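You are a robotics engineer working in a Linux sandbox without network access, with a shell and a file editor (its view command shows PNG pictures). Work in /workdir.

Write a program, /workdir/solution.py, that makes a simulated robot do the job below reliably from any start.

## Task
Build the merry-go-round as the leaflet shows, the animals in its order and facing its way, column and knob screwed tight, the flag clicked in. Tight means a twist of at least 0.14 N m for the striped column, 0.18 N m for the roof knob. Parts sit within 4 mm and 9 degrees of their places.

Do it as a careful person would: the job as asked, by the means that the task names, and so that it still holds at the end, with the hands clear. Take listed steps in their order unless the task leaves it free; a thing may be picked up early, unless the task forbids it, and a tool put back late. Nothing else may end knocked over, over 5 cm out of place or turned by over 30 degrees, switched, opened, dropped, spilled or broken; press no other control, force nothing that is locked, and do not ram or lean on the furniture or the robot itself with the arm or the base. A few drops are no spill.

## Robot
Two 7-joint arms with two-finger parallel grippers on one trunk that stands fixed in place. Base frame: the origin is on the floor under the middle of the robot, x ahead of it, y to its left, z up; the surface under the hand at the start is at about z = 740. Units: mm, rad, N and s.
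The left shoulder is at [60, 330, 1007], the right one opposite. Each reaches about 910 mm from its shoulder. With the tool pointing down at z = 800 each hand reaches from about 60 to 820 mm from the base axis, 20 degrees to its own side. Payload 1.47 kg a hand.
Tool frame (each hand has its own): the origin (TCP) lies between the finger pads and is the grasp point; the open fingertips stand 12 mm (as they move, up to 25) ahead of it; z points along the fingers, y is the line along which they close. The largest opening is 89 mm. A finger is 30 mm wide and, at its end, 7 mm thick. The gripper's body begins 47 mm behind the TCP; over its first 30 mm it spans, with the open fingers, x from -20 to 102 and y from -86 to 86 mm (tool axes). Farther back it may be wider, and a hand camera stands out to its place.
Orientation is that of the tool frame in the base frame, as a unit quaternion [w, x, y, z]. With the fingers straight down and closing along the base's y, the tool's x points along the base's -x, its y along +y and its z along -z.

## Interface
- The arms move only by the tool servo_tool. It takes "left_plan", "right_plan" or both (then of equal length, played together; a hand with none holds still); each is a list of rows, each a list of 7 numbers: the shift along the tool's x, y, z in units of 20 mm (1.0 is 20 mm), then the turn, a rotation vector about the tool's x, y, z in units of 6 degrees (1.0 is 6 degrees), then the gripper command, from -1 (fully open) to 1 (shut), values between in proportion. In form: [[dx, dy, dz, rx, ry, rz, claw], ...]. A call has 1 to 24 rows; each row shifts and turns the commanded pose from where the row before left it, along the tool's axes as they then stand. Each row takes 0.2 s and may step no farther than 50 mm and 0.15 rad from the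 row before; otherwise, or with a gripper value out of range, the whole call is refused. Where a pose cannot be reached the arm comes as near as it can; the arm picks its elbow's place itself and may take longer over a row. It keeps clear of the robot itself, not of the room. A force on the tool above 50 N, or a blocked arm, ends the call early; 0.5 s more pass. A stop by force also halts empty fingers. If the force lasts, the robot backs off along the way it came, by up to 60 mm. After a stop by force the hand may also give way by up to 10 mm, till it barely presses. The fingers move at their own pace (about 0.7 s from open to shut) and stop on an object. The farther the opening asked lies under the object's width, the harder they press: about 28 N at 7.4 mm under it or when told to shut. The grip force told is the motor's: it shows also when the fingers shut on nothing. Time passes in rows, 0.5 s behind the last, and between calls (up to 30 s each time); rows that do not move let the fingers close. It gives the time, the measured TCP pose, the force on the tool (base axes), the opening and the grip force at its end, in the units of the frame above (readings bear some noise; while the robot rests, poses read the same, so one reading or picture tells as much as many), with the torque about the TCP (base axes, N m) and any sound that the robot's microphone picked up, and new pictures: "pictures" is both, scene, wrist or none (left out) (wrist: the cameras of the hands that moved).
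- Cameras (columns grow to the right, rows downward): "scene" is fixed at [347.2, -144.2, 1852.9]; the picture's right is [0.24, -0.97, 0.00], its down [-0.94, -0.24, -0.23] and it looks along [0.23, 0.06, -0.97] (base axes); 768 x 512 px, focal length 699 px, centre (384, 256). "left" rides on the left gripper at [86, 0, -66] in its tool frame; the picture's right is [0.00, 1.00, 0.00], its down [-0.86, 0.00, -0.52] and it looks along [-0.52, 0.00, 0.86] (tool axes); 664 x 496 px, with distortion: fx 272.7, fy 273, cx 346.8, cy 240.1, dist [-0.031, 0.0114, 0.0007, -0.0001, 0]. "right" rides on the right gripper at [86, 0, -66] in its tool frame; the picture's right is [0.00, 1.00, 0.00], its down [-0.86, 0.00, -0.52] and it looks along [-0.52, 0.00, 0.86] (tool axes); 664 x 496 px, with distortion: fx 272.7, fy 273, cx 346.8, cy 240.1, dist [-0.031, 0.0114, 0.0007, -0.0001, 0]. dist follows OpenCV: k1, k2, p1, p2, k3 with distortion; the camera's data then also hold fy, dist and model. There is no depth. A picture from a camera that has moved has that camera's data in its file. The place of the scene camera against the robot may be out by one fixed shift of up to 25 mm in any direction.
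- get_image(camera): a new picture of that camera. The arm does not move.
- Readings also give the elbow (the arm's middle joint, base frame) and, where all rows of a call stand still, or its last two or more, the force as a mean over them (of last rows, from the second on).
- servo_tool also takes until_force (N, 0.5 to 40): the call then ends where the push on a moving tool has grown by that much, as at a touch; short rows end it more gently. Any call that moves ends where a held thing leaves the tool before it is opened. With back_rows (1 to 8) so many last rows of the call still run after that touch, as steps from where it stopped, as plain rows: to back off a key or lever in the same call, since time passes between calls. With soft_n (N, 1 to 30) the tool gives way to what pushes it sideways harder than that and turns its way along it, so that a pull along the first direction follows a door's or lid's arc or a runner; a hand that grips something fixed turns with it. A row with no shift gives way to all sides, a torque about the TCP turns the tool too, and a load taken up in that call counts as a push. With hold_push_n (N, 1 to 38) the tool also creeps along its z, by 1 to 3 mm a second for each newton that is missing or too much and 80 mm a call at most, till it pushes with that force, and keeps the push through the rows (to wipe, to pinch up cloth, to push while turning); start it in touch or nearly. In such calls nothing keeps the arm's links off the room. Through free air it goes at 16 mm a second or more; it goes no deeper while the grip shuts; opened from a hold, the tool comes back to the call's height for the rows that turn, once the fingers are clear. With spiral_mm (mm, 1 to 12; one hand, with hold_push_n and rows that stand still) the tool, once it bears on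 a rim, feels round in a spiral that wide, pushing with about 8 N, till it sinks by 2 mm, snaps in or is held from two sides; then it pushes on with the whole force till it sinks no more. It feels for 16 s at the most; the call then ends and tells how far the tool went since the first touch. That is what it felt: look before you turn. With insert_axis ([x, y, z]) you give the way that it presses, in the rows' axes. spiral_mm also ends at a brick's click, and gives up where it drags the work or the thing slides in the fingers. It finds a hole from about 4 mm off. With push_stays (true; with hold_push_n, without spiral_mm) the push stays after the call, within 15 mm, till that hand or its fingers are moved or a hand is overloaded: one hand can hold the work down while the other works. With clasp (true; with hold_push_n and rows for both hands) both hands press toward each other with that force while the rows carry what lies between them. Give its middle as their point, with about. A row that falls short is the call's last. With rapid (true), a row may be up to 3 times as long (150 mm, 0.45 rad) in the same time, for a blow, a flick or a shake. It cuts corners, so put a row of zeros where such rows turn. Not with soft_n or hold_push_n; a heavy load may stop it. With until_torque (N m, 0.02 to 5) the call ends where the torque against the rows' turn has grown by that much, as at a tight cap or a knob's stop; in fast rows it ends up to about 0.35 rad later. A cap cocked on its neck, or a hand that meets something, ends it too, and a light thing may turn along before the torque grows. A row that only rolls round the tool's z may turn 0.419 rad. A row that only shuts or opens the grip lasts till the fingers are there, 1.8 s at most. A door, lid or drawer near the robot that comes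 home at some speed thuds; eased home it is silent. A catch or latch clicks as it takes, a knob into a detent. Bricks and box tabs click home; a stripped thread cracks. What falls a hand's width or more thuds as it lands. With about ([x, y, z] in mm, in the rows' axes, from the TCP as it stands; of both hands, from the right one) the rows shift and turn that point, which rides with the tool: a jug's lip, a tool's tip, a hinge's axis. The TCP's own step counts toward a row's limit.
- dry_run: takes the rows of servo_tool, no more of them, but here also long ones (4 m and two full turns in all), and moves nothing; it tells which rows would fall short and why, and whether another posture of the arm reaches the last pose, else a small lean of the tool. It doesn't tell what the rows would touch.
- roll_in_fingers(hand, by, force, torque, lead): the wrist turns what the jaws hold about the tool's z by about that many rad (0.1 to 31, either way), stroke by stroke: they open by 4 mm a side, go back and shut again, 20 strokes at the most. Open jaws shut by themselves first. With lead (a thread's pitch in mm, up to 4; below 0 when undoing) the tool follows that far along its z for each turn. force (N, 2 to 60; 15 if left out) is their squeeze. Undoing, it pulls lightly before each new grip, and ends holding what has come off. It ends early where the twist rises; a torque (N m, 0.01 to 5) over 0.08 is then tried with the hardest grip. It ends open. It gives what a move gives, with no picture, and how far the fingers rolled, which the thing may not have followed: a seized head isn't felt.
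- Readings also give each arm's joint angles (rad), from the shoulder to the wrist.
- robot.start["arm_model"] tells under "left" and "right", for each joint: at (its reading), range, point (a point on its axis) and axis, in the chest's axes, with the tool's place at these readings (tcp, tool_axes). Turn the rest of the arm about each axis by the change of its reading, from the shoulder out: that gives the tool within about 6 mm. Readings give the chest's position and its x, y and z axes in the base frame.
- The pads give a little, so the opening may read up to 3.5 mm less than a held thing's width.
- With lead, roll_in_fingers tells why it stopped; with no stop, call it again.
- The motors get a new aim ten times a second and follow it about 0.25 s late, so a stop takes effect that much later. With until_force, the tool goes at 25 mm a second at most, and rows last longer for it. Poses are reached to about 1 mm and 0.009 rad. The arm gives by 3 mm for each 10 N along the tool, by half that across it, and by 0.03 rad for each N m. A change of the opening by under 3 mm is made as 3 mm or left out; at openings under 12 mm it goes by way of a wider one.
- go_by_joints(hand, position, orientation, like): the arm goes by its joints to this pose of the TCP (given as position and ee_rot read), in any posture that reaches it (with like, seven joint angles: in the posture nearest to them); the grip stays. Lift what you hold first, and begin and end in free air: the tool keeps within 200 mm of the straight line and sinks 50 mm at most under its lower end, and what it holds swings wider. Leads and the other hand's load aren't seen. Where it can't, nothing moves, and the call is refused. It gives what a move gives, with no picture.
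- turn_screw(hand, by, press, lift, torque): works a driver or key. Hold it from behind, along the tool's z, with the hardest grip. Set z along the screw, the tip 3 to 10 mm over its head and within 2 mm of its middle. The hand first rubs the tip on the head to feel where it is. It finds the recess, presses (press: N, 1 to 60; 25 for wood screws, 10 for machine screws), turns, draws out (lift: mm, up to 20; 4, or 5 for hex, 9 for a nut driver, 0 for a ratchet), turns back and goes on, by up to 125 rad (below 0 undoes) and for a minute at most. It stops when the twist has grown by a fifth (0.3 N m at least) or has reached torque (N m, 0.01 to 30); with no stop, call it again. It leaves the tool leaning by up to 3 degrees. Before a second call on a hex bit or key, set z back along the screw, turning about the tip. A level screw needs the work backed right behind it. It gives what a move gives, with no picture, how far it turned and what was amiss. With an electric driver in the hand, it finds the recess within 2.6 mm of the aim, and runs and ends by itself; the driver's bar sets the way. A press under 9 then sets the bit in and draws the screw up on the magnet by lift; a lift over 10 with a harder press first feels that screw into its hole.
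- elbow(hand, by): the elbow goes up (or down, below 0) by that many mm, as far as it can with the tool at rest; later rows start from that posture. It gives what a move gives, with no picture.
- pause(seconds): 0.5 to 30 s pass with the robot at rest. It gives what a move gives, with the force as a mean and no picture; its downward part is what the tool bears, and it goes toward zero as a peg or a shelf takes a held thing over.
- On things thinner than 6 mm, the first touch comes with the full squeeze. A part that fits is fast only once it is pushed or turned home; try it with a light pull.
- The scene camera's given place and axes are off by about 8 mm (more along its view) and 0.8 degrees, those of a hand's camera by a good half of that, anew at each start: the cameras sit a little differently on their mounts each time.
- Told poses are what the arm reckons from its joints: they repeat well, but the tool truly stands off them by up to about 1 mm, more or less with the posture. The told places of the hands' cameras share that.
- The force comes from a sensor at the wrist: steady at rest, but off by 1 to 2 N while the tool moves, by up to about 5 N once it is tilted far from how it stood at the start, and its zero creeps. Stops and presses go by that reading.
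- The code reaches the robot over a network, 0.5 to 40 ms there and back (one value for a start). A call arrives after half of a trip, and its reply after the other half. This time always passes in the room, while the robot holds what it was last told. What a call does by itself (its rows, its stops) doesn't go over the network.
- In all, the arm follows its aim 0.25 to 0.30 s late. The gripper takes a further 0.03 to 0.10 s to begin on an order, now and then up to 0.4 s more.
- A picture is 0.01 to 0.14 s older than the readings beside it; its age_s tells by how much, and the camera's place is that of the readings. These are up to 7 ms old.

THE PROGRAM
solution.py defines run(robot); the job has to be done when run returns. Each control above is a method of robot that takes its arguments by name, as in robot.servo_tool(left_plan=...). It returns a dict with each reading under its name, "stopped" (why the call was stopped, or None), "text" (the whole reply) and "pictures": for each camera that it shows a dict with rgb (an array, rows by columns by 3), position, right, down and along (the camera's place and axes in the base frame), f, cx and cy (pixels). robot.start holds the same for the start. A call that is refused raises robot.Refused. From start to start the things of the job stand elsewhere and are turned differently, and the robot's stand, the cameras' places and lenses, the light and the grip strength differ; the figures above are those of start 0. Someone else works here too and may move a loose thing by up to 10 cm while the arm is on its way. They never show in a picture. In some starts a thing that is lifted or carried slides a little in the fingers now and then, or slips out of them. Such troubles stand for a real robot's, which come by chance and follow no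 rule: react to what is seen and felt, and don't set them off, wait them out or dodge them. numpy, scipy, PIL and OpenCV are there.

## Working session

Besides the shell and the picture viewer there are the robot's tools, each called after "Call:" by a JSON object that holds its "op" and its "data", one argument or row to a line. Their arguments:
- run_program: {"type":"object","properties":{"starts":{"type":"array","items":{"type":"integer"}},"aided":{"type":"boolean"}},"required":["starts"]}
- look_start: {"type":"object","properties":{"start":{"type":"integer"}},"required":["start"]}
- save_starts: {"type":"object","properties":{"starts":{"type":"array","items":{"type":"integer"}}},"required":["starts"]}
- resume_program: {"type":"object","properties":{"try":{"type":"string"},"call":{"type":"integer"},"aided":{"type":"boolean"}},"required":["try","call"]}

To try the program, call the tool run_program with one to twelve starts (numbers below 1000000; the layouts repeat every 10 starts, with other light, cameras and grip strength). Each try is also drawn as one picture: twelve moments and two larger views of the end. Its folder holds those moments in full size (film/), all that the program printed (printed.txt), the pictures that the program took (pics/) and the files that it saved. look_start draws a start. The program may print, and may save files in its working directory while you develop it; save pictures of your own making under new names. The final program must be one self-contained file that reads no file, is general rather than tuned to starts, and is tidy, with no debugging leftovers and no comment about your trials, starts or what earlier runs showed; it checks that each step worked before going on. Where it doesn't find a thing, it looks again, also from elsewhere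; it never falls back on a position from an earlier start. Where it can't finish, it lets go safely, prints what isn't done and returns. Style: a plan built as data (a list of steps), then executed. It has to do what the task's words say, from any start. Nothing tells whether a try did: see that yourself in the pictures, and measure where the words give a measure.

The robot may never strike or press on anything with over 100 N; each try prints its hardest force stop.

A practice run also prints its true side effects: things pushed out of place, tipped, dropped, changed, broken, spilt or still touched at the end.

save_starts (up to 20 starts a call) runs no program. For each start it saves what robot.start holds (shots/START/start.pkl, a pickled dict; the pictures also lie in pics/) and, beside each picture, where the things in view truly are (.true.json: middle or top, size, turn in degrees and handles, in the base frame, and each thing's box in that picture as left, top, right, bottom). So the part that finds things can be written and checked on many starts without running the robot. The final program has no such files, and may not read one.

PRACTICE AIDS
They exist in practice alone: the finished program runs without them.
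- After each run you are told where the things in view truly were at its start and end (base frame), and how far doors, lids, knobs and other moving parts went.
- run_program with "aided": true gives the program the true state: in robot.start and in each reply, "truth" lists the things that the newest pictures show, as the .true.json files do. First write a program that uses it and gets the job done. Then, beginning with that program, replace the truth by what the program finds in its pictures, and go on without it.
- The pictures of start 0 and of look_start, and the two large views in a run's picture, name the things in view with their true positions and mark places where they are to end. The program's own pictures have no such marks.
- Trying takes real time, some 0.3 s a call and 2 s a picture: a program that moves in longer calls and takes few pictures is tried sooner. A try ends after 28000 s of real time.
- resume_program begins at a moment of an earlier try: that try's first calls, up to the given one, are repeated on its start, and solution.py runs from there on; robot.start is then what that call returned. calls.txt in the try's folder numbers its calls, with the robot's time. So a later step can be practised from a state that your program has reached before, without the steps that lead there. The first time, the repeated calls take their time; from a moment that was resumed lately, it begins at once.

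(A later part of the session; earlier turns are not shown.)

```bash
cd /workdir && cat dev/40_arm.py dev/45_parts.py
```

```text
# ---------------------------------------------------------------------------------------------------- the arms

class Trouble(Exception):
    """A step did not work out; it may be tried again."""


class Dropped(Trouble):
    """A part has left the fingers."""


class Moved(Trouble):
    """A thing is no longer where it was."""


def hand_rotation(facing, tilt=0.0, toward=0.0):
    """The hand pointing down with its camera on the side `facing`, then tilted to point along the heading `toward`."""
    return rot(np.cross(level(toward), Z) * tilt) @ np.c_[level(facing), np.cross(level(facing), Z), -Z]


class Kinematics:
    """One arm's geometry, used to tell which poses it takes with ease and to sweep it from one to the next."""

    LOW = np.array([-2.9, -1.7, -1.5, 0.68, -2.2, -1.5, -2.85])
    HIGH = np.array([2.9, 1.7, 1.5, 2.9, 2.2, 2.7, 2.85])

    def __init__(self, start, side):
        model, chest = start['arm_model'][side], pose(start['chest position'], np.transpose(start['chest axes']))
        self.at = np.array(model['at'])
        self.points, self.axes = apply(chest, model['point']), unit(np.array(model['axis']) @ chest[:3, :3].T)
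        self.tool = chest @ pose(model['tcp'], Rotation.from_matrix(np.transpose(model['tool_axes'])).as_matrix())
        self.shoulder = self.points[0]

    def forward(self, q):
        """Tool poses, and the joints' places and axes, for rows of joint angles."""
        T, points, axes = np.tile(np.eye(4), (len(q), 1, 1)), [], []
        for k in range(7):
            axes.append(T[:, :3, :3] @ self.axes[k])
            points.append(T[:, :3, :3] @ self.points[k] + T[:, :3, 3])
            T[:, :3, :3] = T[:, :3, :3] @ Rotation.from_rotvec(np.outer(q[:, k] - self.at[k], self.axes[k])).as_matrix()
            T[:, :3, 3] = points[-1] - T[:, :3, :3] @ self.points[k]
        return T @ self.tool, np.stack(points, 1), np.stack(axes, 1)

    def solve(self, poses):
        """Joint angles with the elbow up for each pose, and the strain they mean (inf where it is out of reach)."""
        poses = np.array(poses)
        wrist = poses[:, :3, 3] - 247 * poses[:, :3, 2] - self.shoulder
        q = np.tile([0, 0.2, 0, 1.4, 0, 0.8, 0], (len(poses), 1))
        q[:, 0] = np.arctan2(wrist[:, 1], wrist[:, 0]) * np.sign(self.axes[0, 2])
        pull = 1e-4 * np.array([0, 0, 3, 0, 1, 0, 0])
        for damping in np.geomspace(0.1, 2e-4, 22):
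            T, points, axes = self.forward(q)
            turn = Rotation.from_matrix(poses[:, :3, :3] @ T[:, :3, :3].transpose(0, 2, 1)).as_rotvec()
            error = np.c_[(poses[:, :3, 3] - T[:, :3, 3]) / 200, turn]
            J = np.concatenate([np.cross(axes, T[:, None, :3, 3] - points) / 200, axes], 2)
            step = np.linalg.solve(J @ J.transpose(0, 2, 1) + np.diag(pull + damping),
                                   J @ error[..., None] - (pull * q)[..., None])[..., 0]
            q += step / np.maximum(1, np.abs(step).max(1, keepdims=True) / 0.6)
            q[:, :6], q[:, 6] = np.clip(q[:, :6], self.LOW[:6], self.HIGH[:6]), wrap(q[:, 6])
        strain = ((q[:, 6] / 2.6) ** 4 + (q[:, 4] / 1.6) ** 4 + q[:, 2] ** 2 + ((q[:, 3] - 1.8) / 1.1) ** 6
                  + (np.maximum(-q[:, 5] - 0.9, 0) / 0.6) ** 2)
        from_other_shoulder = np.linalg.norm(points[:, 5:, :2] - self.shoulder[:2] * (1, -1), axis=2).min(1)
        reached = (np.linalg.norm(error, axis=1) < 0.004) & (np.abs(q[:, 6]) < self.HIGH[6]) & (from_other_shoulder > 190)
        return q, np.where(reached, strain, np.inf)

    def sweep(self, A, B, qa, qb):
        """Poses from A to B along which the joints turn evenly."""
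        shares = np.linspace(0, 1, 3 + int(np.abs(qb - qa).max() / 0.11))
        poses = self.forward(qa + np.outer(shares, qb - qa))[0]
        first, last = inv(poses[0]) @ A, inv(poses[-1]) @ B
        return [T @ blend(first, last, share) for T, share in zip(poses[1:], shares[1:])]


def line(A, B, step=40.0):
    """Poses in a straight line from A (left out) to B."""
    count = max(1, math.ceil(norm(B[:3, 3] - A[:3, 3]) / step), math.ceil(norm(rotvec(inv(A) @ B)) / 0.14))
    return [blend(A, B, (k + 1) / count) for k in range(count)]


class Arm:
    """One arm with its hand: the latest readings, and the calls that move it."""

    def __init__(self, robot, side):
        self.robot, self.side, self.reply = robot, side, robot.start
        self.outward = 1 if side == 'left' else -1
        self.joints = Kinematics(robot.start, side)
        self.home = pose((380, 400 * self.outward, 1100), hand_rotation(-self.outward, rad(55), -self.outward))
        self.aim = self.tool                # the commanded pose, from which rows count
        self.opening = self.gap             # the commanded gap
        self.mount = np.eye(4)              # how the camera sits off its told place
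        self.gain = None                    # the camera's colour balance
        self.load = self.grip = None        # the part in the hand, how it was taken ...
        self.hold = self.taken_from = None  # ... its pose in the tool frame, and the one it had on the table
        self.sounds = []                    # what has been heard since it was taken

    def read(self, name):
        return np.array(self.reply[f'{self.side}_{name}'], float)

    @property
    def tool(self):
        return pose(self.read('position'), Rotation.from_quat(np.roll(self.read('ee_rot'), -1)).as_matrix())

    @property
    def gap(self):
        return float(self.read('finger_gap'))

    def rows(self, poses):
        claw = float(np.clip(1 - 2 * self.opening / FULL_GAP, -1, 1))
        steps = [inv(A) @ B for A, B in zip([self.aim] + poses, poses)]
        return [[*(step[:3, 3] / 20).tolist(), *(rotvec(step) / rad(6)).tolist(), claw] for step in steps]

    def can_follow(self, poses):
        poses = poses[::-math.ceil(len(poses) / 24)][::-1]
        try:
            return 'fall short' not in self.robot.dry_run(**{f'{self.side}_plan': self.rows(poses)})['text']
        except self.robot.Refused:
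            return False

    def note(self, reply):
        self.reply = reply
        self.aim = self.tool
        self.sounds += re.findall(r'heard: (.*)', reply['text'])
        if self.load:
            self.load.pose = self.tool @ self.hold
            if self.gap < self.grip.width - 4.5:
                part, self.load = self.load, None
                part.lose()
                raise Dropped(f'the {part.name} slipped out of the fingers')

    def servo(self, poses, **options):
        self.note(self.robot.servo_tool(**{f'{self.side}_plan': self.rows(poses)}, **options))
        short = 'out of reach' in self.reply['text']
        if not (short or self.reply['stopped'] or 'hold_push_n' in options):
            self.aim = poses[-1]
        return not self.reply['stopped'] and not (short and apart(self.tool, poses[-1])[0] > 8)

    def follow(self, poses, **options):
        """Goes through the poses, gently with a load; tells whether it got to the last."""
        poses = [T for A, B in zip([self.aim] + poses, poses) for T in line(A, B, 20 if self.load else 48)]
        return all(self.servo(poses[k:k + 24], **options) for k in range(0, len(poses), 24))

    def go(self, poses, **options):
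        """Goes through poses in free air."""
        if not self.follow(poses + poses[-1:], **options):
            raise Trouble(f'the {self.side} hand was stopped on its way')

    def correct(self, goal):
        """Makes up for what the tool is off a pose that it has just been sent to."""
        self.servo([goal @ inv(self.tool) @ self.aim] * 2)

    def relax(self):
        """Takes the strain off an arm that has given way to what it pushes on."""
        if apart(self.aim, self.tool)[0] > 2.5:
            self.follow([self.tool] * 2)

    def shift(self, offset, step=40.0, **options):
        return self.follow(line(self.aim, shifted(self.aim, offset), step), **options)

    def set_gap(self, gap):
        self.opening = gap
        self.servo([self.aim])

    def do(self, control, **arguments):
        """One of the robot's own routines for this hand."""
        try:
            self.note(getattr(self.robot, control)(hand=self.side, **arguments))
        except self.robot.Refused as refusal:
            raise Trouble(f'the {self.side} arm cannot do that: {refusal}') from None
        return self.reply['text']

    def raise_elbow(self):
        """The elbow tends to sink as the tool travels, which would in the end leave the arm in a cramped posture."""
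        for _ in range(2):
            off = norm(self.read('elbow') - self.joints.forward(self.joints.solve([self.aim])[0])[1][0, 3])
            if off > 45:
                self.do('elbow', by=min(2 * off, 250))

    def swing(self, goal):
        """Goes by the joints, into the easiest posture for the goal."""
        self.do('go_by_joints', position=goal[:3, 3].tolist(), like=self.joints.solve([goal])[0][0].tolist(),
                orientation=np.roll(Rotation.from_matrix(goal[:3, :3]).as_quat(), 1).tolist())

    def look(self):
        return View(self, self.robot.get_image(camera=self.side)['pictures'][self.side])


# ---------------------------------------------------------------------------------------------------- parts

ROUND, SQUARE, ONE_WAY = 0.0, math.pi / 2, 2 * math.pi


@dataclass(eq=False)
class Grip:
    """A way to take a part, in the part's own frame."""
    name: tuple
    tool: np.ndarray            # the hand's pose once the fingers have shut
    pick: np.ndarray            # its pose before: shutting may swivel the part square to the pads
    point: np.ndarray           # the middle between the pads
    width: float
    opening: float
    spare: float                # how much higher the part may be taken
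    cost: float
    final: bool                 # good for fitting the part, not only for moving it

    def over_table(self, T):
        """This grip on a part at the pose T, raised till the fingers clear the table; None if too little is left."""
        short = max(0.0, TABLE_Z + 1.4 - min(lowest(T @ self.tool, self.width).min(), lowest(T @ self.pick, self.width).min(),
                                             lowest(T @ self.pick, self.opening).min()))
        lift = T[2, :3] * short
        return None if short > self.spare else replace(self, tool=shifted(self.tool, lift), pick=shifted(self.pick, lift),
                                                       cost=self.cost + short / max(self.spare, 1))


def grips(point, width, bite, turns, tilts, best=0, spare=0, skews=((0, 0),), corner=False, final=range(-180, 180)):
    """Grips across a point that lies `bite` behind the fingertips, or at their lower corner; angles are in degrees.

    The camera's side is turned about the part's z by each of the turns, and the hand is tilted that way by each of the
    tilts.  Skews (yaw, roll) are what the hand may be out of square by as it shuts.
    """
    found, point = [], np.array(point, float)
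    for turn, tilt, (yaw, roll) in itertools.product(turns, tilts, skews):
        R = hand_rotation(rad(turn), rad(tilt), rad(turn))
        aside, lean = (-11 * np.sign(tilt), rad(abs(tilt))) if corner else (0, 0)
        tool = pose(point - R @ (aside, 0, fingertip(width) - (bite - 4.5 * math.sin(lean)) / math.cos(lean)), R)
        pick = turned(tool, Z * rad(yaw) + level(rad(turn)) * rad(roll), point)
        skew = abs(yaw) + abs(roll)
        found.append(Grip((width, turn, tilt, yaw, roll), tool, pick, point, width, width + 14 + 0.6 * skew, spare,
                          min(((tilt - best) / 25) ** 2, 3) + skew / 15, tilt in final))
    return found


@dataclass
class Kind:
    colours: tuple              # the first one marks it out
    period: float               # the turn about its z after which it looks the same
    rests: list                 # its own directions that point up as it is laid out ...
    falls: list = ()            # ... and those that may after a fall
    grips: list = ()
    lift: float = 0.0           # how high it stands over the table as it is laid out
    core: float = 0.0           # the radius of its shaft, which is not of its colours


ALL_ROUND, FOUR_SIDES = range(0, 360, 20), range(0, 360, 90)


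def edge_stances(outline):
    """The directions that point up when a flat figure stands on its edge in any other way than on its feet."""
    moments, hull = cv2.moments(np.float32(outline)), cv2.convexHull(np.float32(outline))[:, 0]
    centre = np.array([moments['m10'], moments['m01']]) / moments['m00']
    feet = [a + unit(b - a) * ((centre - a) @ unit(b - a)) for a, b in zip(hull, np.roll(hull, 1, 0))
            if 4 < (centre - a) @ unit(b - a) < norm(b - a) - 4]
    return [unit((x, 0, z)) for x, z in centre - feet if abs(x) > 1]


def animal_kind(name, colour):
    """An animal is fitted with the fingers on its flanks, and turned over with them on its chest and tail."""
    skews = list(itertools.product((0, 22, -22), (0, 14, -14)))
    body = [x for x, z in OUTLINES[name] if z < 39]
    middle, length = (min(body) + max(body)) / 2, round(np.ptp(body))
    return Kind((colour,), ONE_WAY, [Z], [Y, -Y, *edge_stances(OUTLINES[name])],
                grips((0, 0, 30), 20, 7, (0, 180), (-25, 0, 18, 36), 36, 3, skews)
                + grips((0, 0, 30), 20, 7, (0, 180), (-50, 50, -90, 90, -125, 125), 50, 3, final=())
                + [replace(grip, opening=FULL_GAP) for height, bite, tilts, spare in
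                   ((15.5, 0, (57,), 0.6), (22, 6, (90, -90), 0), (22, 1, (-123, 147), 5))
                   for grip in grips((middle, 0, height), length, bite, (90, 270), tilts, spare=spare, final=())])


def upright_grips(height, width, bite, tilts=(0, 12, 24, -14), **options):
    return grips((0, 0, height), width, bite, ALL_ROUND, tilts, spare=1, corner=True, **options)


KINDS = {
    'base': Kind(('blue',), ROUND, [Z], core=9.5),
    'bearing ring': Kind(('white',), ROUND, [Z], [], upright_grips(5, 48, 3.2)),
    'platform': Kind(('yellow',), SQUARE, [Z], [], upright_grips(26, 42, 7.5)),
    'column': Kind(('teal', 'white', 'green'), ROUND, [X], [Z],
                   grips((0, 0, 60), 32, 8, range(0, 360, 10), (60, 75, 90, 105, 120, -60, -90, -120), 84, 5), core=4.2),
    'pole': Kind(('yellow',), SQUARE, [Z], [unit((1, 0, -0.05))],
                 grips((0, 0, 99), 10, 12, FOUR_SIDES, (-25, -12, 0, 12, 25, 40, 55, 70, 90), -5)
                 + grips((0, 0, 96), 10, 3, FOUR_SIDES, (60, 75, 91), spare=7.5), lift=8),
    'pony': animal_kind('pony', 'white'),
    'elephant': animal_kind('elephant', 'blue'),
    'rabbit': animal_kind('rabbit', 'pink'),
    'lion': animal_kind('lion', 'orange'),
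    'roof': Kind(('red', 'white'), ROUND, [Z], [], upright_grips(41, 36, 7)),
    'crown ring': Kind(('green',), ROUND, [Z], [], upright_grips(5, 42, 3.2)),
    'knob': Kind(('yellow',), ROUND, [Z], [X, unit((1e-3, 0, -1))],
                 upright_grips(12, 29, 8, (0, 15, 30, -15), final=(0,))
                 + grips((0, 0, 17.5), 29, 4, (180,), (57,), final=()) + grips((0, 0, 10.5), 29, 0, (0,), (-33,), final=())
                 + grips((0, 0, 10), 29, 6, (0, 180), (90, -90), final=())
                 + grips((0, 0, 9), 29, 2, (180,), (147,), spare=2, final=())
                 + grips((0, 0, 9), 29, 2, (0,), (-123,), spare=2, final=())),
    'flag': Kind(('purple',), ONE_WAY, [unit((-0.21, 1, 0)), unit((-0.21, -1, 0))], [],
                 grips((0, 0, 27), 16, 5, (66, 78, 90, 270, 282, 294), (78, 90, 102), 90, 3)
                 + grips((0, 0, 27), 16, 5, (90, 102, 114, 246, 258, 270), (-78, -90, -102), -90, 3, final=()), core=3.2),
    'holder': Kind(('wood',), math.pi, [Z]),
    'leaflet': Kind(('white',), ONE_WAY, [Z]),
}


class Part:
    """A thing on the table: what it is, and where it was last seen."""

    def __init__(self, name, shape=None):
        self.name, self.shape, self.kind = name, shape or SHAPES[name], KINDS[name]
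        self.plain = np.hypot(*self.shape.points[:, :2].T) < self.kind.core
        coloured = self.shape.points[~self.plain]
        self.heart, self.extents = (coloured.min(0) + coloured.max(0)) / 2, np.sort(np.ptp(coloured, axis=0))
        self.broad = self.shape.radius > 90     # in a hand, it blocks the view of that hand's camera
        self.pose = None
        self.lost_at = None     # the spot of the table over which it was lost; till it is examined, it may lie any way
        self.built = False      # it is in its place in the toy
        self.slot = None        # for a pole or an animal, the platform's hole that it took; they count anticlockwise
        self.turns = 0.0        # how often it has been turned on its thread

    @property
    def middle(self):
        return apply(self.pose, self.heart)

    @property
    def racked(self):
        return self.kind.lift > 0 and self.pose[2, 2] > 0.98

    @property
    def stances(self):
        return [self.resting(up) for up in (*self.kind.rests, *(() if self.lost_at is None else self.kind.falls))]

    def lose(self):
        self.lost_at = np.r_[self.middle[:2], TABLE_Z]
        self.pose, self.built, self.slot, self.turns = None, False, None, 0.0

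    def resting(self, up):
        """A pose in which it rests on the table with its own direction `up` pointing up."""
        R = rot(turn_between(up, Z))
        return pose((0, 0, TABLE_Z - (self.shape.corners @ R[2]).min() + (self.kind.lift if up[2] > 0.99 else 0)), R)

    def ups(self):
        """Directions of its own, spread over all that make a difference to how it looks when they point up."""
        if self.kind.period == ONE_WAY:
            return [level(2.4 * k) * math.sqrt(1 - z * z) + Z * z for k, z in enumerate(np.linspace(-0.98, 0.98, 50))]
        return [level(roll) * math.sin(angle) + Z * math.cos(angle)
                for roll in {0, self.kind.period / 2} for angle in np.linspace(0.01, 3.13, 13)]

    def moved(self, T, point, yaw=0.0):
        """The pose T, turned about the vertical and slid along the table till the part's middle is over the point."""
        heart = apply(T, self.heart)
        return shifted(turned(T, Z * yaw, heart), np.r_[point[:2] - heart[:2], 0])

    def yaws(self, T):
        """The turns about the vertical by which it would look different from what it does at the pose T."""
        period = self.kind.period if abs(T[2, 2]) > 0.98 else ONE_WAY
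        count = {ROUND: 1, SQUARE: 13}.get(period, 24)
        return wrap(np.arange(count) * period / count, period or 1)

    def handles(self):
        """The direction in which it is longest, and points along that by which to shift it, each with its cost."""
        cloud = apply(self.pose, self.shape.cloud)
        along = np.linalg.svd(cloud - cloud.mean(0), full_matrices=False)[2][0]
        return along, [(cloud.mean(0) + along * share * self.extents[2], 2 * abs(share)) for share in (0, 0.27, -0.27)]

    def clutches(self):
        """Rough grips on it, whichever way it lies; they are good enough to carry it to a better place."""
        found, cloud, (along, handles) = [], apply(self.pose, self.shape.cloud), self.handles()
        for (spot, cost), turn, tilt in itertools.product(handles, range(0, 360, 18), (0, 25, 42, 55, -25)):
            facing = heading(along) + rad(turn)
            R = hand_rotation(facing, rad(tilt), facing)
            bottom = cloud[np.abs((cloud - spot) @ level(facing)) < 22, 2].min() + 2
            for height in sorted({bottom, max(bottom, spot[2] - 6)}):
                tips = pose(np.r_[spot[:2], height + 15.5 * abs(R[2, 0])] + 8 * np.sign(tilt) * level(facing), R)
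                x, y, z = apply(inv(tips), cloud).T
                sure, swept = y[(np.abs(x) < 12) & (z < -2)], y[(np.abs(x) < 19) & (z < 3)]
                if len(sure) > 10 and 8 < np.ptp(sure) < FULL_GAP:
                    middle, width = (sure.min() + sure.max()) / 2, round(np.ptp(sure))
                    opening, tips = 2 * np.abs(swept - middle).max() + 13, inv(self.pose) @ tips @ pose(Y * middle)
                    tool, slack = backed(tips, fingertip(width)), opening - 13 - width
                    found.append(Grip(('clutch', turn % 180), tool, tool, tips[:3, 3], width, opening, 3,
                                      cost + (tilt / 35) ** 2 + width / 15 + slack / 8 + (height > bottom), False))
        return [grip for grip in found if grip.opening < FULL_GAP]

    def presses(self, space):
        """Poses of the shut fingertips just over it, leaning any way; pressed down, they can drag it along the table."""
        found, cloud = [], apply(self.pose, self.shape.cloud)
        leans = [(0, 0), (25, 0), (25, 180), (45, 0), (62, 0), (20, 90), (20, -90), (38, 90), (38, -90), (45, 45), (45, -45)]
        for (spot, cost), facing, (tilt, side) in itertools.product(self.handles()[1], range(0, 360, 30), leans):
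            top = (cloud[:, 2] - 5 * np.maximum(np.linalg.norm((cloud - spot)[:, :2], axis=1) - 8, 0)).max()
            R = hand_rotation(rad(facing), rad(tilt), rad(facing + side))
            tip = np.r_[np.sign(R[2, :2].round(3)) * (-14, -6), fingertip(0)]
            touch = pose(np.r_[spot[:2], top] - R @ tip, R)
            T, room = inv(self.pose) @ shifted(touch, Z * 7), space.hand_room(touch, 0)
            if room > 7:
                found.append(Grip(('press',), T, T, self.heart, 0, 0, 0, cost + 1.5 + 16 / room + tilt / 60, False))
        return found
```

```bash
cd /workdir && cat dev/60_find.py dev/70_table.py
```

```text
# ---------------------------------------------------------------------------------------------------- finding

SEEN = 0.5                  # the score from which a part counts as seen where it is expected ...
FOUND = 0.62                # ... and where it is not
PLAIN = 0.82                # the score from which there is no better pose to look for
TABLE_AREA = np.array([(230, -760), (960, 690)])
GAPS = {'roof': 22, 'column': 7, 'flag': 10}        # half of how far apart the patches of one part may lie


def silhouette(view, parts):
    """The pixels that these parts cover."""
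    mask = np.zeros_like(view.open)
    for part in parts:
        for triangle in view.project(apply(part.pose, part.shape.triangles)).clip(-3e3, 3e3):
            cv2.fillConvexPoly(mask, triangle.round().astype(np.int32), 1)
    return cv2.dilate(mask, np.ones((5, 5), np.uint8)) > 0


def patches(view, part, neighbours=()):
    """The middle and the length, in pixels, of each patch of the part's colour that lies outside its neighbours."""
    mask = ((view.tint(part.kind.colours[:1]) > 0.5) * view.open * ~silhouette(view, neighbours)).astype(np.uint8)
    size = 2 * round(view.scale(np.r_[view.eye[:2, 3], TABLE_Z]) * GAPS.get(part.name, 1)) + 1
    mask = cv2.morphologyEx(mask, cv2.MORPH_OPEN, np.ones((3, 3), np.uint8)) if neighbours else mask
    mask = cv2.morphologyEx(mask, cv2.MORPH_CLOSE, cv2.getStructuringElement(cv2.MORPH_ELLIPSE, (size, size)))
    contours = cv2.findContours(mask, cv2.RETR_EXTERNAL, cv2.CHAIN_APPROX_NONE)[0]
    return [(pixel, max(sides)) for pixel, sides, _ in (cv2.minAreaRect(c) for c in contours if len(c) >= 14)]


def spots(view, part, height, others):
    """Where at that height the middle of the part may be, judged by the patches of its colour."""
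    found, eye, colour = [], view.eye[:3, 3], part.kind.colours[0]
    others = [other for other in others if other is not part and other.pose is not None]
    alike = tuple(other for other in others if colour in other.kind.colours or other.name == 'holder')
    for pixel, length in dict.fromkeys(patches(view, part) + (patches(view, part, alike) if part.lost_at is not None else [])):
        point, behind = view.at_height(pixel, height), view.at_height(pixel, TABLE_Z)
        if point is None or (point[:2] < TABLE_AREA[0]).any() or (point[:2] > TABLE_AREA[1]).any():
            continue
        if 0.6 * part.extents[1] < length / view.scale(point) < 1.45 * part.extents[2] + 8 and not any(
                norm(other.middle - point) < 22 and other.name != 'holder'
                or hidden(other.shape, other.pose, eye, [behind if colour in other.kind.colours else point])[0]
                for other in others):
            found.append(point)
    return found


def perches(views, part, others):
    """Points, at any height, where two pictures both show a patch that may be the part; the likeliest first."""
    pairs = [(norm(a - b), (a + b) / 2) for height in TABLE_Z + np.arange(5, 170, 4)
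             for one, other in itertools.combinations([spots(view, part, height, others) for view in views], 2)
             for a in one for b in other]
    places = []
    for miss, point in sorted(pairs, key=lambda pair: pair[0]):
        if miss < 6 + 0.1 * part.shape.radius and all(norm((point - place)[:2]) > 25 for place in places):
            places.append(point)
    return places


def nearest_views(views, point, count):
    views = [view for view in views if view.shows(point[None])[0]]
    return sorted(views, key=lambda view: norm(view.eye[:3, 3] - point))[:count]


def settle(views, part, T, others, span, present=False):
    """The best pose on the table near T, and its score."""
    T = search(views, part, T, others, span, present=present)[0]
    racked = part.kind.lift and T[2, 2] > 0.98
    T = refine(views, part, on_table(T, 0.015, 0.02) if racked else on_table(T), others)
    return search(views, part, T, others, present=present)


def evidence(views, part, T, others, score):
    """The score as weighed by the length of the edges in sight, so that no pose wins by hiding its misfits."""
    sets = [Edges(view, part, T, others, 140) for view in views]
    return (score - 0.25) * sum(edges.stride * edges.weights.sum() for edges in sets) ** 0.7


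def locate(views, part, T, others, span, present=False):
    """Like settle, whichever way the part is turned."""
    def best(T, yaws, span):
        tries = [search(views[:2], part, part.moved(T, apply(T, part.heart), yaw), (), span, present=present) for yaw in yaws]
        return [T for T, score in sorted(tries, key=lambda result: -result[1]) if score > 0.5 * SEEN]

    yaws = part.yaws(T)
    rough = best(T, yaws, span)[:3]
    if len(yaws) > 1:
        rough = [(best(T, yaws[1] * np.linspace(-0.4, 0.4, 5), 3) or [T])[0] for T in rough]
    return max((settle(views, part, T, others, 3, present) for T in rough), default=(T, 0.0),
               key=lambda result: evidence(views, part, result[0], others, result[1]))


def polish(views, part, T, others, present=False):
    """The best pose near T, free to lean and to rise; and its score."""
    for angle in (0.2, 0.1, 0.05):
        T = search(views, part, T, (), 6, (Z, X), present)[0]
        for axis in (Z, X, Y):
            tries = [turned(T, axis * angle * sign, apply(T, part.heart)) for sign in (0, 1, -1)]
            T = max((search(views, part, T, (), 3, present=present) for T in tries), key=lambda result: result[1])[0]
    T = refine(views, part, Guess(T, pose(apply(T, part.heart)), (9, 9, 9, 0.2, 0.2, 0.2)), others, (5, 3.5, 2.5, 1.5))
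    if part.kind.period == ROUND:
        T = T @ pose(0 * X, rot(Z * heading(T[2, :3])))
    return search(views, part, T, others, present=present)


def make_out(views, part, place, others):
    """The best pose, leaning any way, with the part's middle near the place; and its score."""
    leans = sorted(map(part.resting, part.ups()), key=lambda T: apply(T, part.heart)[2])
    leans = leans[:3] + [T for T in leans[3:] if apply(T, part.heart)[2] < place[2] + 15]
    rough = [search(views[:2], part, part.moved(shifted(T, place - apply(T, part.heart)), place, yaw), (),
                    6 + 0.1 * part.shape.radius) for T in leans for yaw in part.yaws(T)]
    return max((polish(views, part, T, others) for T, _ in sorted(rough, key=lambda result: -result[1])[:8]),
               key=lambda result: evidence(views, part, result[0], others, result[1]))


def on_platform(views, pole, platform, others):
    """Poses, with their scores, at which a pole may lie on the platform; against that, only its edges show."""
    views = [view for view in nearest_views(views, platform.middle, 3) if view.scale(platform.middle) > 0.7]
    stance = shifted(pole.resting(pole.kind.falls[0]), Z * (platform.middle[2] - TABLE_Z))
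    results = [locate(views, pole, pole.moved(stance, platform.middle + (x, y, 0)), others, 13, True)
               for x, y in itertools.product(range(-84, 85, 24), repeat=2) if 25 < math.hypot(x, y) < 95]
    return [(T, score) for T, score in results if sum(Edges(view, pole, T, others).share > 0.5 for view in views) > 1]


def find(views, part, stances, others, count=1, present=False):
    """Poses (the best first) at which the pictures show such a part, anywhere on the table in one of the stances.

    A part that was lost may also lie on something, or lean against it.
    """
    results = []
    for stance in stances:
        places = []
        for view in views:
            for point in spots(view, part, apply(stance, part.heart)[2], others):
                if all(norm(point - place) > 14 for place in places):
                    places.append(point)
        results += [locate(nearest_views(views, place, 3), part, part.moved(stance, place), others,
                           6 + 0.14 * part.shape.radius, present) for place in places]

    def weight(result):
        return result[1] if part.lost_at is None else evidence(views, part, result[0], others, result[1])

    def plain(T, score):
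        return score > PLAIN and max(Edges(view, part, T, others).share for view in views) > 0.8

    if part.lost_at is not None and not any(plain(*result) for result in results):
        odd = [make_out(nearest_views(views, place, 3), part, place, others) for place in perches(views, part, others)[:3]]
        for other in others:
            odd += on_platform(views, part, other, others) if (part.name, other.name) == ('pole', 'platform') else []
        results += [(T, score - 0.05) for T, score in odd]
    chosen = []
    for T, score in sorted(results, key=weight, reverse=True):
        if score > (SEEN if present else FOUND) and all(norm(apply(T, part.heart) - apply(other, part.heart)) > 25
                                                        for other in chosen):
            chosen.append(T)
    return chosen[:count]


def sight(views, part):
    """Where each picture, taken by itself, shows a big part; the poses have the camera's error in them."""
    rest, found = part.resting(Z), []
    for view in views:
        for point in spots(view, part, apply(rest, part.heart)[2], ()):
            tries = [search([view], part, part.moved(rest, point, yaw), (), 25) for yaw in part.yaws(rest)]
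            T = max(tries, key=lambda result: result[1])[0]
            T = refine([view], part, Guess(T, pose(T[:3, 3]), (15, 15, 15, 0.01, 0.01, 0.3)), (), (5, 3.5, 2.5, 1.5))
            if Edges(view, part, T, ()).share > 0.7 and search([view], part, T, ())[1] > SEEN:
                found.append((view, part, T))
    middle = np.median([T[:2, 3] for _, _, T in found] or [(0, 0)], axis=0)
    return [(view, part, T) for view, _, T in found if norm(T[:2, 3] - middle) < 25]


def find_leaflet(views, leaflet):
    """The pose at which the leaflet, standing behind the parts, covers most of the white and least of the rest."""
    sheet = leaflet.shape.cloud[:45 * 32].reshape(45, 32, 3)[::4, ::4].reshape(-1, 3)
    best, steps = np.array([800.0, 0.0, 0.0]), np.array([30.0, 40.0, 0.1])
    for counts in ((5, 10, 5), (3, 3, 3), (3, 3, 3)):
        grid = best + steps * np.array(list(itertools.product(*(range(-k, k + 1) for k in counts))))
        points = np.array([apply(pose((x, y, TABLE_Z), rot(Z * yaw)), sheet) for x, y, yaw in grid])
        scores = 0
        for view in views:
            white, pixels = cv2.blur(view.tint(('white',)), (9, 9)), view.project(points)
            scores = scores + (view.shows(points) * (sample(white, pixels.clip(-9, 3e3)) - 0.4)).sum(1)
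        best, steps = grid[np.argmax(scores)], steps / 3
    return settle(views, leaflet, pose((*best[:2], TABLE_Z), rot(Z * best[2])), (), 24)


def find_holder(views, holder, poles, others):
    """The holder has one more place than there are poles, at either end of their row."""
    feet = np.array([pole.pose[:3, 3] for pole in poles])
    along = np.linalg.svd(feet - feet.mean(0))[2][0]
    tries = [holder.moved(holder.resting(Z), feet.mean(0) + side * along * POLE_PITCH / 2, heading(along))
             for side in (1, -1)]
    near = nearest_views(views, feet.mean(0), 4)
    return max((search(near, holder, T, others, 2) for T in tries), key=lambda result: result[1])


# ---------------------------------------------------------------------------------------------------- the table

NUDGE = 150.0               # how far from where it was a part is looked for first
OVER_ALL = TABLE_Z + 95     # the height that clears every loose part


class Table:
    """What is known of the things on the table, kept up to date from pictures."""

    def __init__(self, names):
        self.parts = [Part(name) for name in names]

    def __getitem__(self, name):
        return next(part for part in self.parts if part.name == name)

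    def all(self, name, built):
        return [part for part in self.parts if part.name == name and part.built == built]

    @property
    def toy(self):
        return [part for part in self.parts if part.built]

    @property
    def riders(self):
        """The parts that turn with the platform."""
        return [part for part in self.toy if part.name == 'platform' or part.slot is not None]

    @property
    def loose(self):
        return [part for part in self.parts if part.pose is not None and part.kind.grips and not part.built]

    @property
    def missing(self):
        return [part for part in self.parts if part.pose is None]

    def clouds(self, *without):
        return [apply(part.pose, part.shape.cloud) for part in self.parts if part.pose is not None and part not in without]

    def headroom(self, load, way):
        """The height at which a load passes over the loose parts along a way, even if they have been moved since."""
        near = [part for part in self.loose if part is not load and not part.racked
                and min(norm(T[:2, 3] - part.middle[:2]) for T in way) < 100 + part.shape.radius + load.shape.radius]
        top = max((apply(part.pose, part.shape.corners)[:, 2].max() for part in near), default=TABLE_Z + 15)
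        return OVER_ALL if self.missing else min(OVER_ALL, top + 20)

    def carry(self, parts, change):
        for part in parts:
            part.pose = change @ part.pose

    def spin(self, angle):
        self.carry(self.riders, turned(np.eye(4), Z * angle, self['platform'].pose[:3, 3]))

    def discover(self, views):
        """Looks in the pictures for the parts whose places are not known."""
        for name in dict.fromkeys(part.name for part in self.missing if part.name not in ('leaflet', 'holder')):
            wanted = [part for part in self.missing if part.name == name]
            for part, T in zip(wanted, find(views, wanted[0], wanted[0].stances, self.parts, len(wanted))):
                part.pose = T
        poles, holder = self.all('pole', built=False), self['holder']
        if holder.pose is None and sum(pole.pose is not None for pole in poles) == 4:
            holder.pose = find_holder(views, holder, poles, self.parts)[0]
            for pole in poles:
                pole.pose = pose(pole.pose[:3, 3], holder.pose[:3, :3])

    def examine(self, views, part):
        """Makes out in pictures from close by how a part lies that was found from afar; tells whether it is there."""
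        rough, part.pose = part.pose, None
        self.discover(views)
        if part.pose is None and views:
            T, score = polish(views, part, rough, self.parts, True)
            part.pose = T if score > FOUND else None
        return part.pose is not None

    def relocate(self, view, part):
        """Measures a loose part anew, at its old place or near it; tells whether the picture shows it."""
        best = settle([view], part, part.pose, self.parts, 3, True)
        if best[1] < (SEEN if part.name == 'pole' else 0.78):
            rivals = [locate([view], part, part.pose, self.parts, 9, True)]
            rivals += [search([view], part, T, self.parts, present=True) for T in find([view], part, [part.pose], self.parts, 3, True)]
            best = max([best] + [(T, score - 0.05) for T, score in rivals if apart(T, part.pose)[0] < NUDGE],
                       key=lambda result: result[1] - 0.04 * apart(result[0], part.pose)[1])
        part.pose = best[0] if best[1] > SEEN - 0.04 else part.pose
        return best[1] > SEEN - 0.04

    def review(self, view, *but):
        """Follows up the loose parts that are no longer where the picture should show them."""
        for part in self.loose:
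            limit = SEEN - 0.1 if part.name == 'pole' else FOUND
            if (part not in but and view.scale(part.middle) > 0.55 and Edges(view, part, part.pose, self.parts).share > 0.8
                    and search([view], part, part.pose, self.parts, 4, present=True)[1] < limit):
                self.relocate(view, part)

    def check_neighbours(self, views, fallen):
        """A part that falls may push others aside or topple them."""
        for part in self.loose:
            clear = [view for view in views if Edges(view, part, part.pose, self.parts).share > 0.6]
            if part is fallen or len(clear) < 2:
                continue
            place, (T, score) = part.pose, settle(clear, part, part.pose, self.parts, 3, True)
            if score > (SEEN if part.racked else 0.7):
                part.pose = T
                continue
            part.lose()
            self.discover(views)
            part.pose = place if part.pose is None else part.pose

    def track_toy(self, view, ignore=0.0):
        """Measures where the toy stands and how its platform is turned; shifts of less than `ignore` are left out."""
        broad = [part for part in self.toy if part.name in ('base', 'platform', 'roof')]
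        anchor = broad[-1] if broad[-1].name != 'roof' or view.eye[2, 3] > broad[-1].pose[2, 3] + 40 else broad[-2]
        poles = self.all('pole', built=True) * (anchor.name == 'platform')
        model = Part('platform', platform_shape(tuple(pole.slot for pole in poles))) if poles else anchor
        others = [part for part in self.parts if part is not anchor and part not in poles]
        T, score = settle([view], model, anchor.pose, others, 4, True)
        if score < 0.86:
            rivals = [locate([view], model, anchor.pose, others, 10, True)]
            if score < 0.7:
                rivals += [search([view], model, T, others, present=True) for T in
                           find([view], model, [anchor.pose], [part for part in others if not part.built], 1, True)]
            T, score = max([(T, score + 0.03)] + rivals, key=lambda result: result[1])
        if score > SEEN and apart(anchor.pose, T)[0] > ignore:
            self.move_toy(anchor, T)
            if 0 < len(poles) < 4:
                self.move_toy(anchor, refine([view], anchor, on_table(anchor.pose), self.parts, (2, 1.5)))
        if score > SEEN and poles:
            self.track_riders(view)
        return score > SEEN

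    def track_riders(self, view):
        """The platform looks the same after a quarter turn: only what stands on it tells which way round it is."""
        riders, weights = [part for part in self.riders if part.slot is not None], [0.2, 0, 0, 0]
        for quarter in range(4):
            scores = [search([view], part, part.pose, self.parts, 2, present=True)[1] for part in riders]
            weights[quarter] += sum(score - 0.45 for score in scores if score)
            self.spin(SQUARE)
        self.spin(SQUARE * np.argmax(weights) * (len(riders) != 4))

    def move_toy(self, anchor, T):
        self.carry(self.toy, pose(np.r_[T[:2, 3] - anchor.pose[:2, 3], 0]))
        if anchor.name == 'platform':
            self.spin(wrap(heading(T[:, 0]) - heading(anchor.pose[:, 0]), SQUARE))

    def track_upright(self, view, part):
        """Measures how a pole leans, or else the toy's place by this part; tells how well the picture bears that out."""
        lean, play = 0.002, 1.5
        if part.name == 'pole':
            lean, play, part.pose = 0.025, 0.3, self['platform'].pose @ hole(part.slot) @ pose(Z * POLE_FOOT)
        guess = Guess(part.pose, part.pose @ pose(Z * 8), (play, play, 0.4, lean, lean, 0.015))
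        T = refine([view], part, guess, self.parts, (5, 3.5, 2.5, 1.5))
        score = search([view], part, T, self.parts, present=True)[1]
        if score > SEEN and part.name == 'pole':
            part.pose = T
        elif score > SEEN and part.slot is None and Edges(view, part, T, self.parts).share > 0.6:
            self.carry(self.toy, pose(np.r_[(apply(T, part.heart) - part.middle)[:2], 0]))
        return score

    def track_load(self, view):
        """Measures how the part sits in the hand; tells how far it has slid.

        A slide straight down is readily believed; any other takes a clear gain in the picture, a swivel a clearer one.
        """
        arm, part = view.arm, view.arm.load
        frame, believed = view.tool @ pose(apply(arm.hold, arm.grip.point)), view.tool @ arm.hold

        def fit(T, slide=0.5, swivel=0.004):
            return refine([view], part, Guess(T, frame, (slide, 0.3, slide, 0.004, swivel, 0.01)), ())

        part.pose, thin = fit(believed), 0.2 * (part.name == 'pole')
        sunk = fit(max((shifted(believed, -Z * depth) for depth in (3, 4.5, 6, 7.5, 9, 11)),
                       key=lambda T: advantage(view, part, T, part.pose, 1)))
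        tries = {angle: search([view], part, turned(believed, view.tool[:3, 1] * rad(angle), frame[:3, 3]), (), 8,
                               view.tool[:3, [0, 2]].T, True) for angle in range(-20, 21, 4)}
        slid, swivelled = fit(tries[0][0], 4), fit(max(tries.values(), key=lambda result: result[1])[0], 4, 0.08)
        for rival, pixels, margin in ((sunk, 1, 0.1), (slid, 2, 0.15 + thin), (swivelled, 2, 0.35 + thin)):
            if advantage(view, part, rival, part.pose, pixels) > margin:
                part.pose = rival
        arm.hold = inv(view.tool) @ part.pose
        return apart(believed, part.pose)
```

```bash
cd /workdir && cat dev/65_space.py dev/75_choose.py dev/25_shapes.py
```

```text
# ---------------------------------------------------------------------------------------------------- keeping clear

AMPLE = 30.0                # more room than this makes no difference
TIGHT = 4.5                 # less room than this will not do; the fingertips, best known, count 4 mm more than they have
ALLOWANCE = np.where(np.arange(len(hand_boxes(0))) < 4, 4.0, 0.0)
FLOORS = (885, 950, 1010, 1070, 840)        # heights at which a hand may cross the table, the best first


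def crowding(room):
    """The cost of having only so much room."""
    return math.inf if room < TIGHT else 8 / room - 8 / AMPLE


def depths(outline, points):
    """How deep, seen from above, each of the points lies inside the convex hull of an outline."""
    sides = ConvexHull(outline).equations
    return -(points[:, :2] @ sides[:, :2].T + sides[:, 2]).max(1)


class Space:
    """The things that a hand, its arm and its load have to keep clear of."""

    def __init__(self, clouds):
        self.points = np.vstack(clouds)
        self.tree = cKDTree(self.points)

    def hand_room(self, T, gap):
        if (lowest(T, gap) + ALLOWANCE).min() < TABLE_Z + TIGHT + 0.5:
            return 0.0
        boxes, points = hand_boxes(gap), apply(inv(T), self.points)
        points = points[((points > boxes[:, 0].min(0) - AMPLE) & (points < boxes[:, 1].max(0) + AMPLE)).all(1)]
        return min(AMPLE, (box_distances(boxes, points) + ALLOWANCE).min(initial=AMPLE))

    def part_room(self, part, T):
        return min(AMPLE, self.tree.query(apply(T, part.shape.cloud), distance_upper_bound=AMPLE)[0].min())

    def arm_room(self, arm, q):
        """For the forearm and the wrist, taken as a chain of balls."""
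        elbow, wrist, flange = arm.joints.forward(np.array(q))[1][:, [3, 5, 6]].transpose(1, 0, 2)
        balls = np.vstack([wrist + share * (end - wrist) for end in (elbow, flange) for share in (0, 0.25, 0.5, 0.75)])
        return min(AMPLE, self.tree.query(balls, distance_upper_bound=100)[0].min() - 60, balls[:, 2].min() - TABLE_Z - 60)

    def room(self, arm, poses, q=None):
        """The least room that the arm, as it is now and with what it holds, has at these poses."""
        rooms = [self.arm_room(arm, arm.joints.solve(poses)[0] if q is None else q)]
        for T in poses:
            rooms += [self.hand_room(T, gap) for gap in {round(arm.gap), round(arm.gap if arm.load else arm.opening)}]
            if arm.load:
                rooms += [self.part_room(arm.load, T @ arm.hold) + 4, underside(arm, T) - TABLE_Z + 4]
        return min(rooms)


def underside(arm, T):
    """The height of the lowest point of the hand and its load."""
    load = apply(T @ arm.hold, arm.load.shape.corners)[:, 2].min() if arm.load else math.inf
    return min(lowest(T, arm.gap).min(), load)


def ways_up(arm, T, floor, space):
    """Poses with the hand and its load above the floor that have a free straight way to the pose T."""
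    need, inward = min(15, space.room(arm, [T]) - 1.5), heading(arm.joints.shoulder - T[:3, 3])
    vias = [shifted(T, Z * max(0, floor - underside(arm, T)) + pull * level(inward + rad(side)))
            for pull, side in ((0, 0), (60, 0), (-60, 0), (130, 0), (80, 55), (80, -55), (-130, 0), (220, 0))]
    for via, strain in zip(vias, arm.joints.solve(vias)[1]):
        if strain < 6 and space.room(arm, line(T, via, 15)) > need:
            yield via


def crossings(arm, A, B):
    """Ways from A to B, with their postures. The joints turn evenly; but a load goes straight and rises late if it can."""
    roll, (qa, qb) = arm.read('joint angles')[6], arm.joints.solve([A, B])[0]
    qa[6] = roll + wrap(qa[6] - roll)
    sweep = arm.joints.sweep(A, B, qa, qb)
    shares, (low, high) = np.linspace(0, 1, len(sweep) + 1)[1:], (underside(arm, T) for T in (A, B))
    straight = [pose(blend(A, B, share)[:3, 3], T[:3, :3]) for T, share in zip(sweep, shares)]
    for lateness, track in itertools.product((4, 2, 1) if arm.load else (), (straight, sweep)):
        way = [shifted(T, Z * (low + (high - low) * share ** lateness - underside(arm, T))) for T, share in zip(track, shares)]
        postures, strains = arm.joints.solve(way)
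        if strains.max() < 8 and np.abs(np.diff([qa, *postures], axis=0)).max() < 0.35:
            yield way, postures
    yield sweep, qa + np.outer(shares, qb - qa)


def routes(arm, goal, space, carry):
    """Ways to the goal with room to spare, as lists of legs: straight if it is near, else up and across, then down.

    A load may slip, so it sets out at one of the low heights in `carry` if there is room for that.
    """
    start = arm.aim
    distance, angle = apart(start, goal)
    need = min(15, space.room(arm, [start, goal]) - 1.5)
    if distance < 200 and angle < 0.5 and space.room(arm, line(start, goal, 12)) > need:
        yield [line(start, goal)]
    A = B = None
    for low, high in [*itertools.product(carry, (*carry[:1], *FLOORS[:3])), *zip(FLOORS, FLOORS)]:
        A, B = next(ways_up(arm, start, low, space), A), next(ways_up(arm, goal, high, space), B)
        for across, q in () if A is None or B is None else crossings(arm, A, B):
            if (min(underside(arm, T) for T in across) > min(865, low - 10)
                    and space.room(arm, across, q) > min(20, space.room(arm, [A, B]) - 1.5)):
                yield [line(start, A) + [A] + across] + [line(B, goal)] * (apart(B, goal)[0] > 1)


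# ---------------------------------------------------------------------------------------------------- choosing a grip

HOVER = 85.0                # how far back from its grip the hand stops to look
RELEASE = 8.0               # by how much the fingers open to let go
CLEAR = 24.0                # how high over its entry a part is lined up


@dataclass
class Site:
    """Where a part is to be put: its pose in the frame of the part that takes it, or on the table if there is none."""
    host: Part
    seat: np.ndarray
    travel: float = 0.0
    slot: int = None

    @property
    def pose(self):
        return self.seat if self.host is None else self.host.pose @ self.seat

    def height(self, part):
        return part.pose[2, 3] - self.pose[2, 3]


@dataclass
class Choice:
    cost: float = math.inf
    arm: Arm = None
    part: Part = None
    grip: Grip = None
    site: Site = None
    spin: int = 0               # the degrees by which the platform has to be turned first


class Ways:
    """Short straight moves of an open hand, each from a first to a last pose, and what they cost an arm."""

    def __init__(self, arm, space, moves):
        self.arm, self.space, self.moves = arm, space, moves
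        poses = [T for first, last, _ in moves for T in (first, last, backed(last, 45))] or [arm.home] * 3
        q, strain = arm.joints.solve(poses)
        self.q, self.costs = q[1::3], {}
        self.strains = strain.reshape(-1, 3).max(1) + np.where(np.abs(q[::3] - self.q)[:, 6] > 2, np.inf, 0)

    def cost(self, k):
        if k not in self.costs:
            first, last, gap = self.moves[k]
            poses = [last, backed(last, 20), backed(last, 45), *(blend(last, first, share) for share in (0.3, 0.6, 1))]
            room = self.space.arm_room(self.arm, self.q[k:k + 1])
            for T in poses:
                room = min(room, self.space.hand_room(T, gap)) if room >= TIGHT else room
            self.costs[k] = self.strains[k] + crowding(room)
        return self.costs[k]


def grips_on(parts, final, ways=None):
    """The pairs of a part and a grip that the table leaves room for."""
    takes = [(part, grip.over_table(part.pose)) for part in parts for grip in (part.kind.grips if ways is None else ways)
             if grip.final or not final]
    return [(part, grip) for part, grip in takes if grip]


def choose(arms, space, takes, sites, failures):
    """The arm, the part, the grip and the site that go together with the least strain and the most room."""
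    best = Choice()
    for arm in arms:
        picks = Ways(arm, space, [(backed(part.pose @ grip.pick, HOVER), part.pose @ grip.pick, grip.opening)
                                  for part, grip in takes])
        usable = list(dict.fromkeys(grip for k, (_, grip) in enumerate(takes) if picks.strains[k] < math.inf))
        places = Ways(arm, space, [(shifted(site.pose @ grip.tool, Z * (site.travel + CLEAR)), site.pose @ grip.tool,
                                    grip.width + RELEASE) for grip in usable for site in sites])
        options = []
        for k, (part, grip) in enumerate(takes):
            if picks.strains[k] < math.inf:
                extra = grip.cost + 3 * failures.count((arm, grip.name)) + max(0, -arm.outward * part.middle[1] - 60) / 100
                first = usable.index(grip) * len(sites)
                options += [(extra, k, first + n, site) for n, site in enumerate(sites)]
        for extra, k, n, site in sorted(options, key=lambda o: o[0] + picks.strains[o[1]] + places.strains[o[2]]):
            if extra + picks.strains[k] + places.strains[n] >= best.cost - 0.1:
                break
            if extra + picks.cost(k) < best.cost and extra + picks.cost(k) + places.cost(n) < best.cost:
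                best = Choice(extra + picks.cost(k) + places.cost(n), arm, *takes[k], site)
    return best


OUTLINES = {  # side views of the animals: x forward from the square hole, z up from the feet
    'pony': [(-24.7, 0), (-16.4, 0), (-14.2, 15), (13.7, 15), (16.7, 0), (24.8, 0), (24.8, 5), (23.2, 19.6),
             (25.2, 25.6), (24.2, 32.6), (27.2, 43.8), (34.3, 42.2), (36.7, 44.4), (37.1, 47.2), (28.9, 57.6),
             (25.6, 60.2), (21.8, 60.8), (20.4, 65), (18.3, 65), (17.7, 56.5), (10.1, 39), (-14.6, 39), (-23.5, 36),
             (-34.4, 32), (-36.4, 29), (-36, 15.6), (-33.8, 13.4), (-31.1, 15), (-29.7, 24), (-27.9, 25.8),
             (-26.3, 24.4), (-24.5, 17)],
    'elephant': [(-25.2, 0), (-12, 0), (-11.8, 15.8), (12.8, 15.8), (13, 0), (24.2, 0), (24.4, 26.2), (29.4, 30.3),
                 (37, 43.5), (36.2, 58.4), (34, 60.6), (31.4, 59.4), (30.4, 49.5), (28.4, 48.7), (24.4, 51), (20.6, 51),
                 (16.6, 49.7), (11.6, 46.9), (-11.4, 46.9), (-17.6, 46.1), (-22.6, 43.3), (-27, 37.3), (-28.4, 30.5),
                 (-27.6, 25.4), (-25.8, 22.2)],
    'rabbit': [(-27.3, 0), (-15.8, 0), (-12.3, 14.8), (14.7, 14.8), (17.6, 0), (25.8, 0), (25.6, 4.4), (22.4, 20.4),
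               (22.2, 29.4), (29.9, 31.2), (32.7, 33.6), (33.1, 37.4), (30.9, 42), (25, 46.4), (20, 48.2), (17.2, 58.8),
               (13.5, 65.4), (10, 64.4), (10.3, 55.4), (13.1, 46), (9.9, 37.8), (4, 38.4), (-12.9, 42.6), (-20.8, 40.4),
               (-26.3, 36.4), (-31.5, 35.8), (-34, 32.4), (-34, 29), (-31.5, 26.4), (-27.7, 25.6), (-26.5, 20.4)],
    'lion': [(-25.3, 0), (-15.4, 0), (-13.2, 15.6), (13.7, 15.6), (15.9, 0), (25.6, 0), (25, 9.5), (23, 24.3),
             (25.2, 30.8), (32.3, 29.3), (33.7, 32.8), (36.9, 34.8), (37.2, 40.7), (32.3, 45.1), (32.9, 51.6),
             (24.4, 50.6), (22.8, 55.6), (20.8, 56.2), (18.2, 49.9), (11.5, 49.3), (11.5, 42.9), (6.2, 40.9), (6, 37.2),
             (-17.6, 37.2), (-22.7, 36.2), (-27.3, 41.1), (-26.7, 49.5), (-29.7, 52.4), (-33.6, 51.4), (-34.4, 46.1),
             (-33.2, 40.2), (-25.9, 31.6), (-26.5, 25.3), (-24.9, 19.4)],
}

HOLE_RADIUS = 66.0          # of the ring of square holes in the platform
POLE_FOOT = 2.5             # how high over the platform's underside a pole stands
POLE_PITCH = 55.0           # of the poles in their holder
LEAN = rad(29)              # of the leaflet
POLE = (bar([(0, 0), (5, 0), (5, 112.1), (3.5, 113.6), (0, 113.6)])
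        + lathe([(0, 34.2), (7.5, 34.2), (8.8, 37), (8.8, 41), (0, 41)], 24))


def ring_shape(outer, bore):
    return Shape(lathe([(bore, 0), (outer, 0), (outer, 7.3), (bore, 7.3), (bore, 0)]))


def hole(slot):
    """The frame of one of the platform's holes in the platform's own; its x points outward."""
    return pose(level(slot * math.pi / 2) * HOLE_RADIUS, rot(Z * slot * math.pi / 2))


@functools.cache
def platform_shape(taken=()):
    """The platform, with poles in the holes that are taken."""
    corners = [(x * 5.3, y * 5.3, 16) for x, y in ((1, -1), (1, 1), (-1, 1), (-1, -1))]
    rims = [edge for slot in range(4) if slot not in taken for edge in square_rim(apply(hole(slot), corners))]
    poles = [apply(shifted(hole(slot), Z * POLE_FOOT), face) for slot in taken for face in POLE]
    return Shape(lathe([(9.5, 0), (92, 0), (92, 16), (21, 16), (21, 32.1), (9.5, 32.1), (9.5, 0)], 64) + poles, rims)


def animal_shape(outline):
    x, z = np.array([p for p in outline if -15.5 < p[0] < 12.5 and 30 < p[1] < 47.1][::-1]).T
    corners = [(a * 5.25, b * 5.25, np.interp(a * 5.25, x, z)) for a, b in ((1, -1), (1, 1), (-1, 1), (-1, -1))]
    return Shape(slab(outline, 19.7), square_rim(corners))


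def leaflet_shape(width=420, height=297):
    top = (height * math.sin(LEAN), height * math.cos(LEAN))
    shape = Shape(slab([(0, 0), (3, 0), (top[0] + 3, top[1]), top], width))
    shape.cloud = np.array([(share * top[0] + back * (1 - share), y, share * top[1]) for back in (0, 60, 120)
                            for y in np.linspace(-width / 2, width / 2, 45) for share in np.linspace(0, 1, 32)])
    return shape


SHAPES = {
    'base': Shape(lathe([(0, 0), (99.8, 0), (99.8, 19.4), (89.6, 31.5), (0, 31.5)], 64)
                  + lathe([(9, 31.5), (9, 71.3), (6.5, 74.3), (4, 74.3), (4, 85), (3, 86), (0, 86)], 24)),
    'bearing ring': ring_shape(24.1, 9.5),
    'platform': platform_shape(),
    'column': Shape(lathe([(0, 0), (16.1, 0), (16.1, 89.6), (3.7, 89.6), (3.7, 151.6), (2.7, 152.6), (0, 152.6)], 32)),
    'pole': Shape(POLE),
    'roof': Shape(lathe([(4.4, 0), (96, 0), (96, 9.2), (17.9, 30.5), (17.9, 45), (4.4, 45), (4.4, 0)], 60)),
    'crown ring': ring_shape(21, 4.5),
    'knob': Shape(lathe([(0, 0), (14.7, 0), (14.7, 19.7), (10.8, 24.8), (3.1, 24.8), (3.1, 18), (0, 18)], 36)),
    'flag': Shape(lathe([(0, 0), (3, 0), (3, 11.3), (8, 11.3), (8, 26.3), (2.5, 26.3), (2.5, 61), (0, 61)], 24)
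                  + slab([(2.5, 41.5), (32.5, 50.25), (2.5, 59)], 1.5)),
    'holder': Shape(slab([(-135, 0), (135, 0), (135, 22), (-135, 22)], 50)),
    'leaflet': leaflet_shape(),
    **{name: animal_shape(outline) for name, outline in OUTLINES.items()},
}
```

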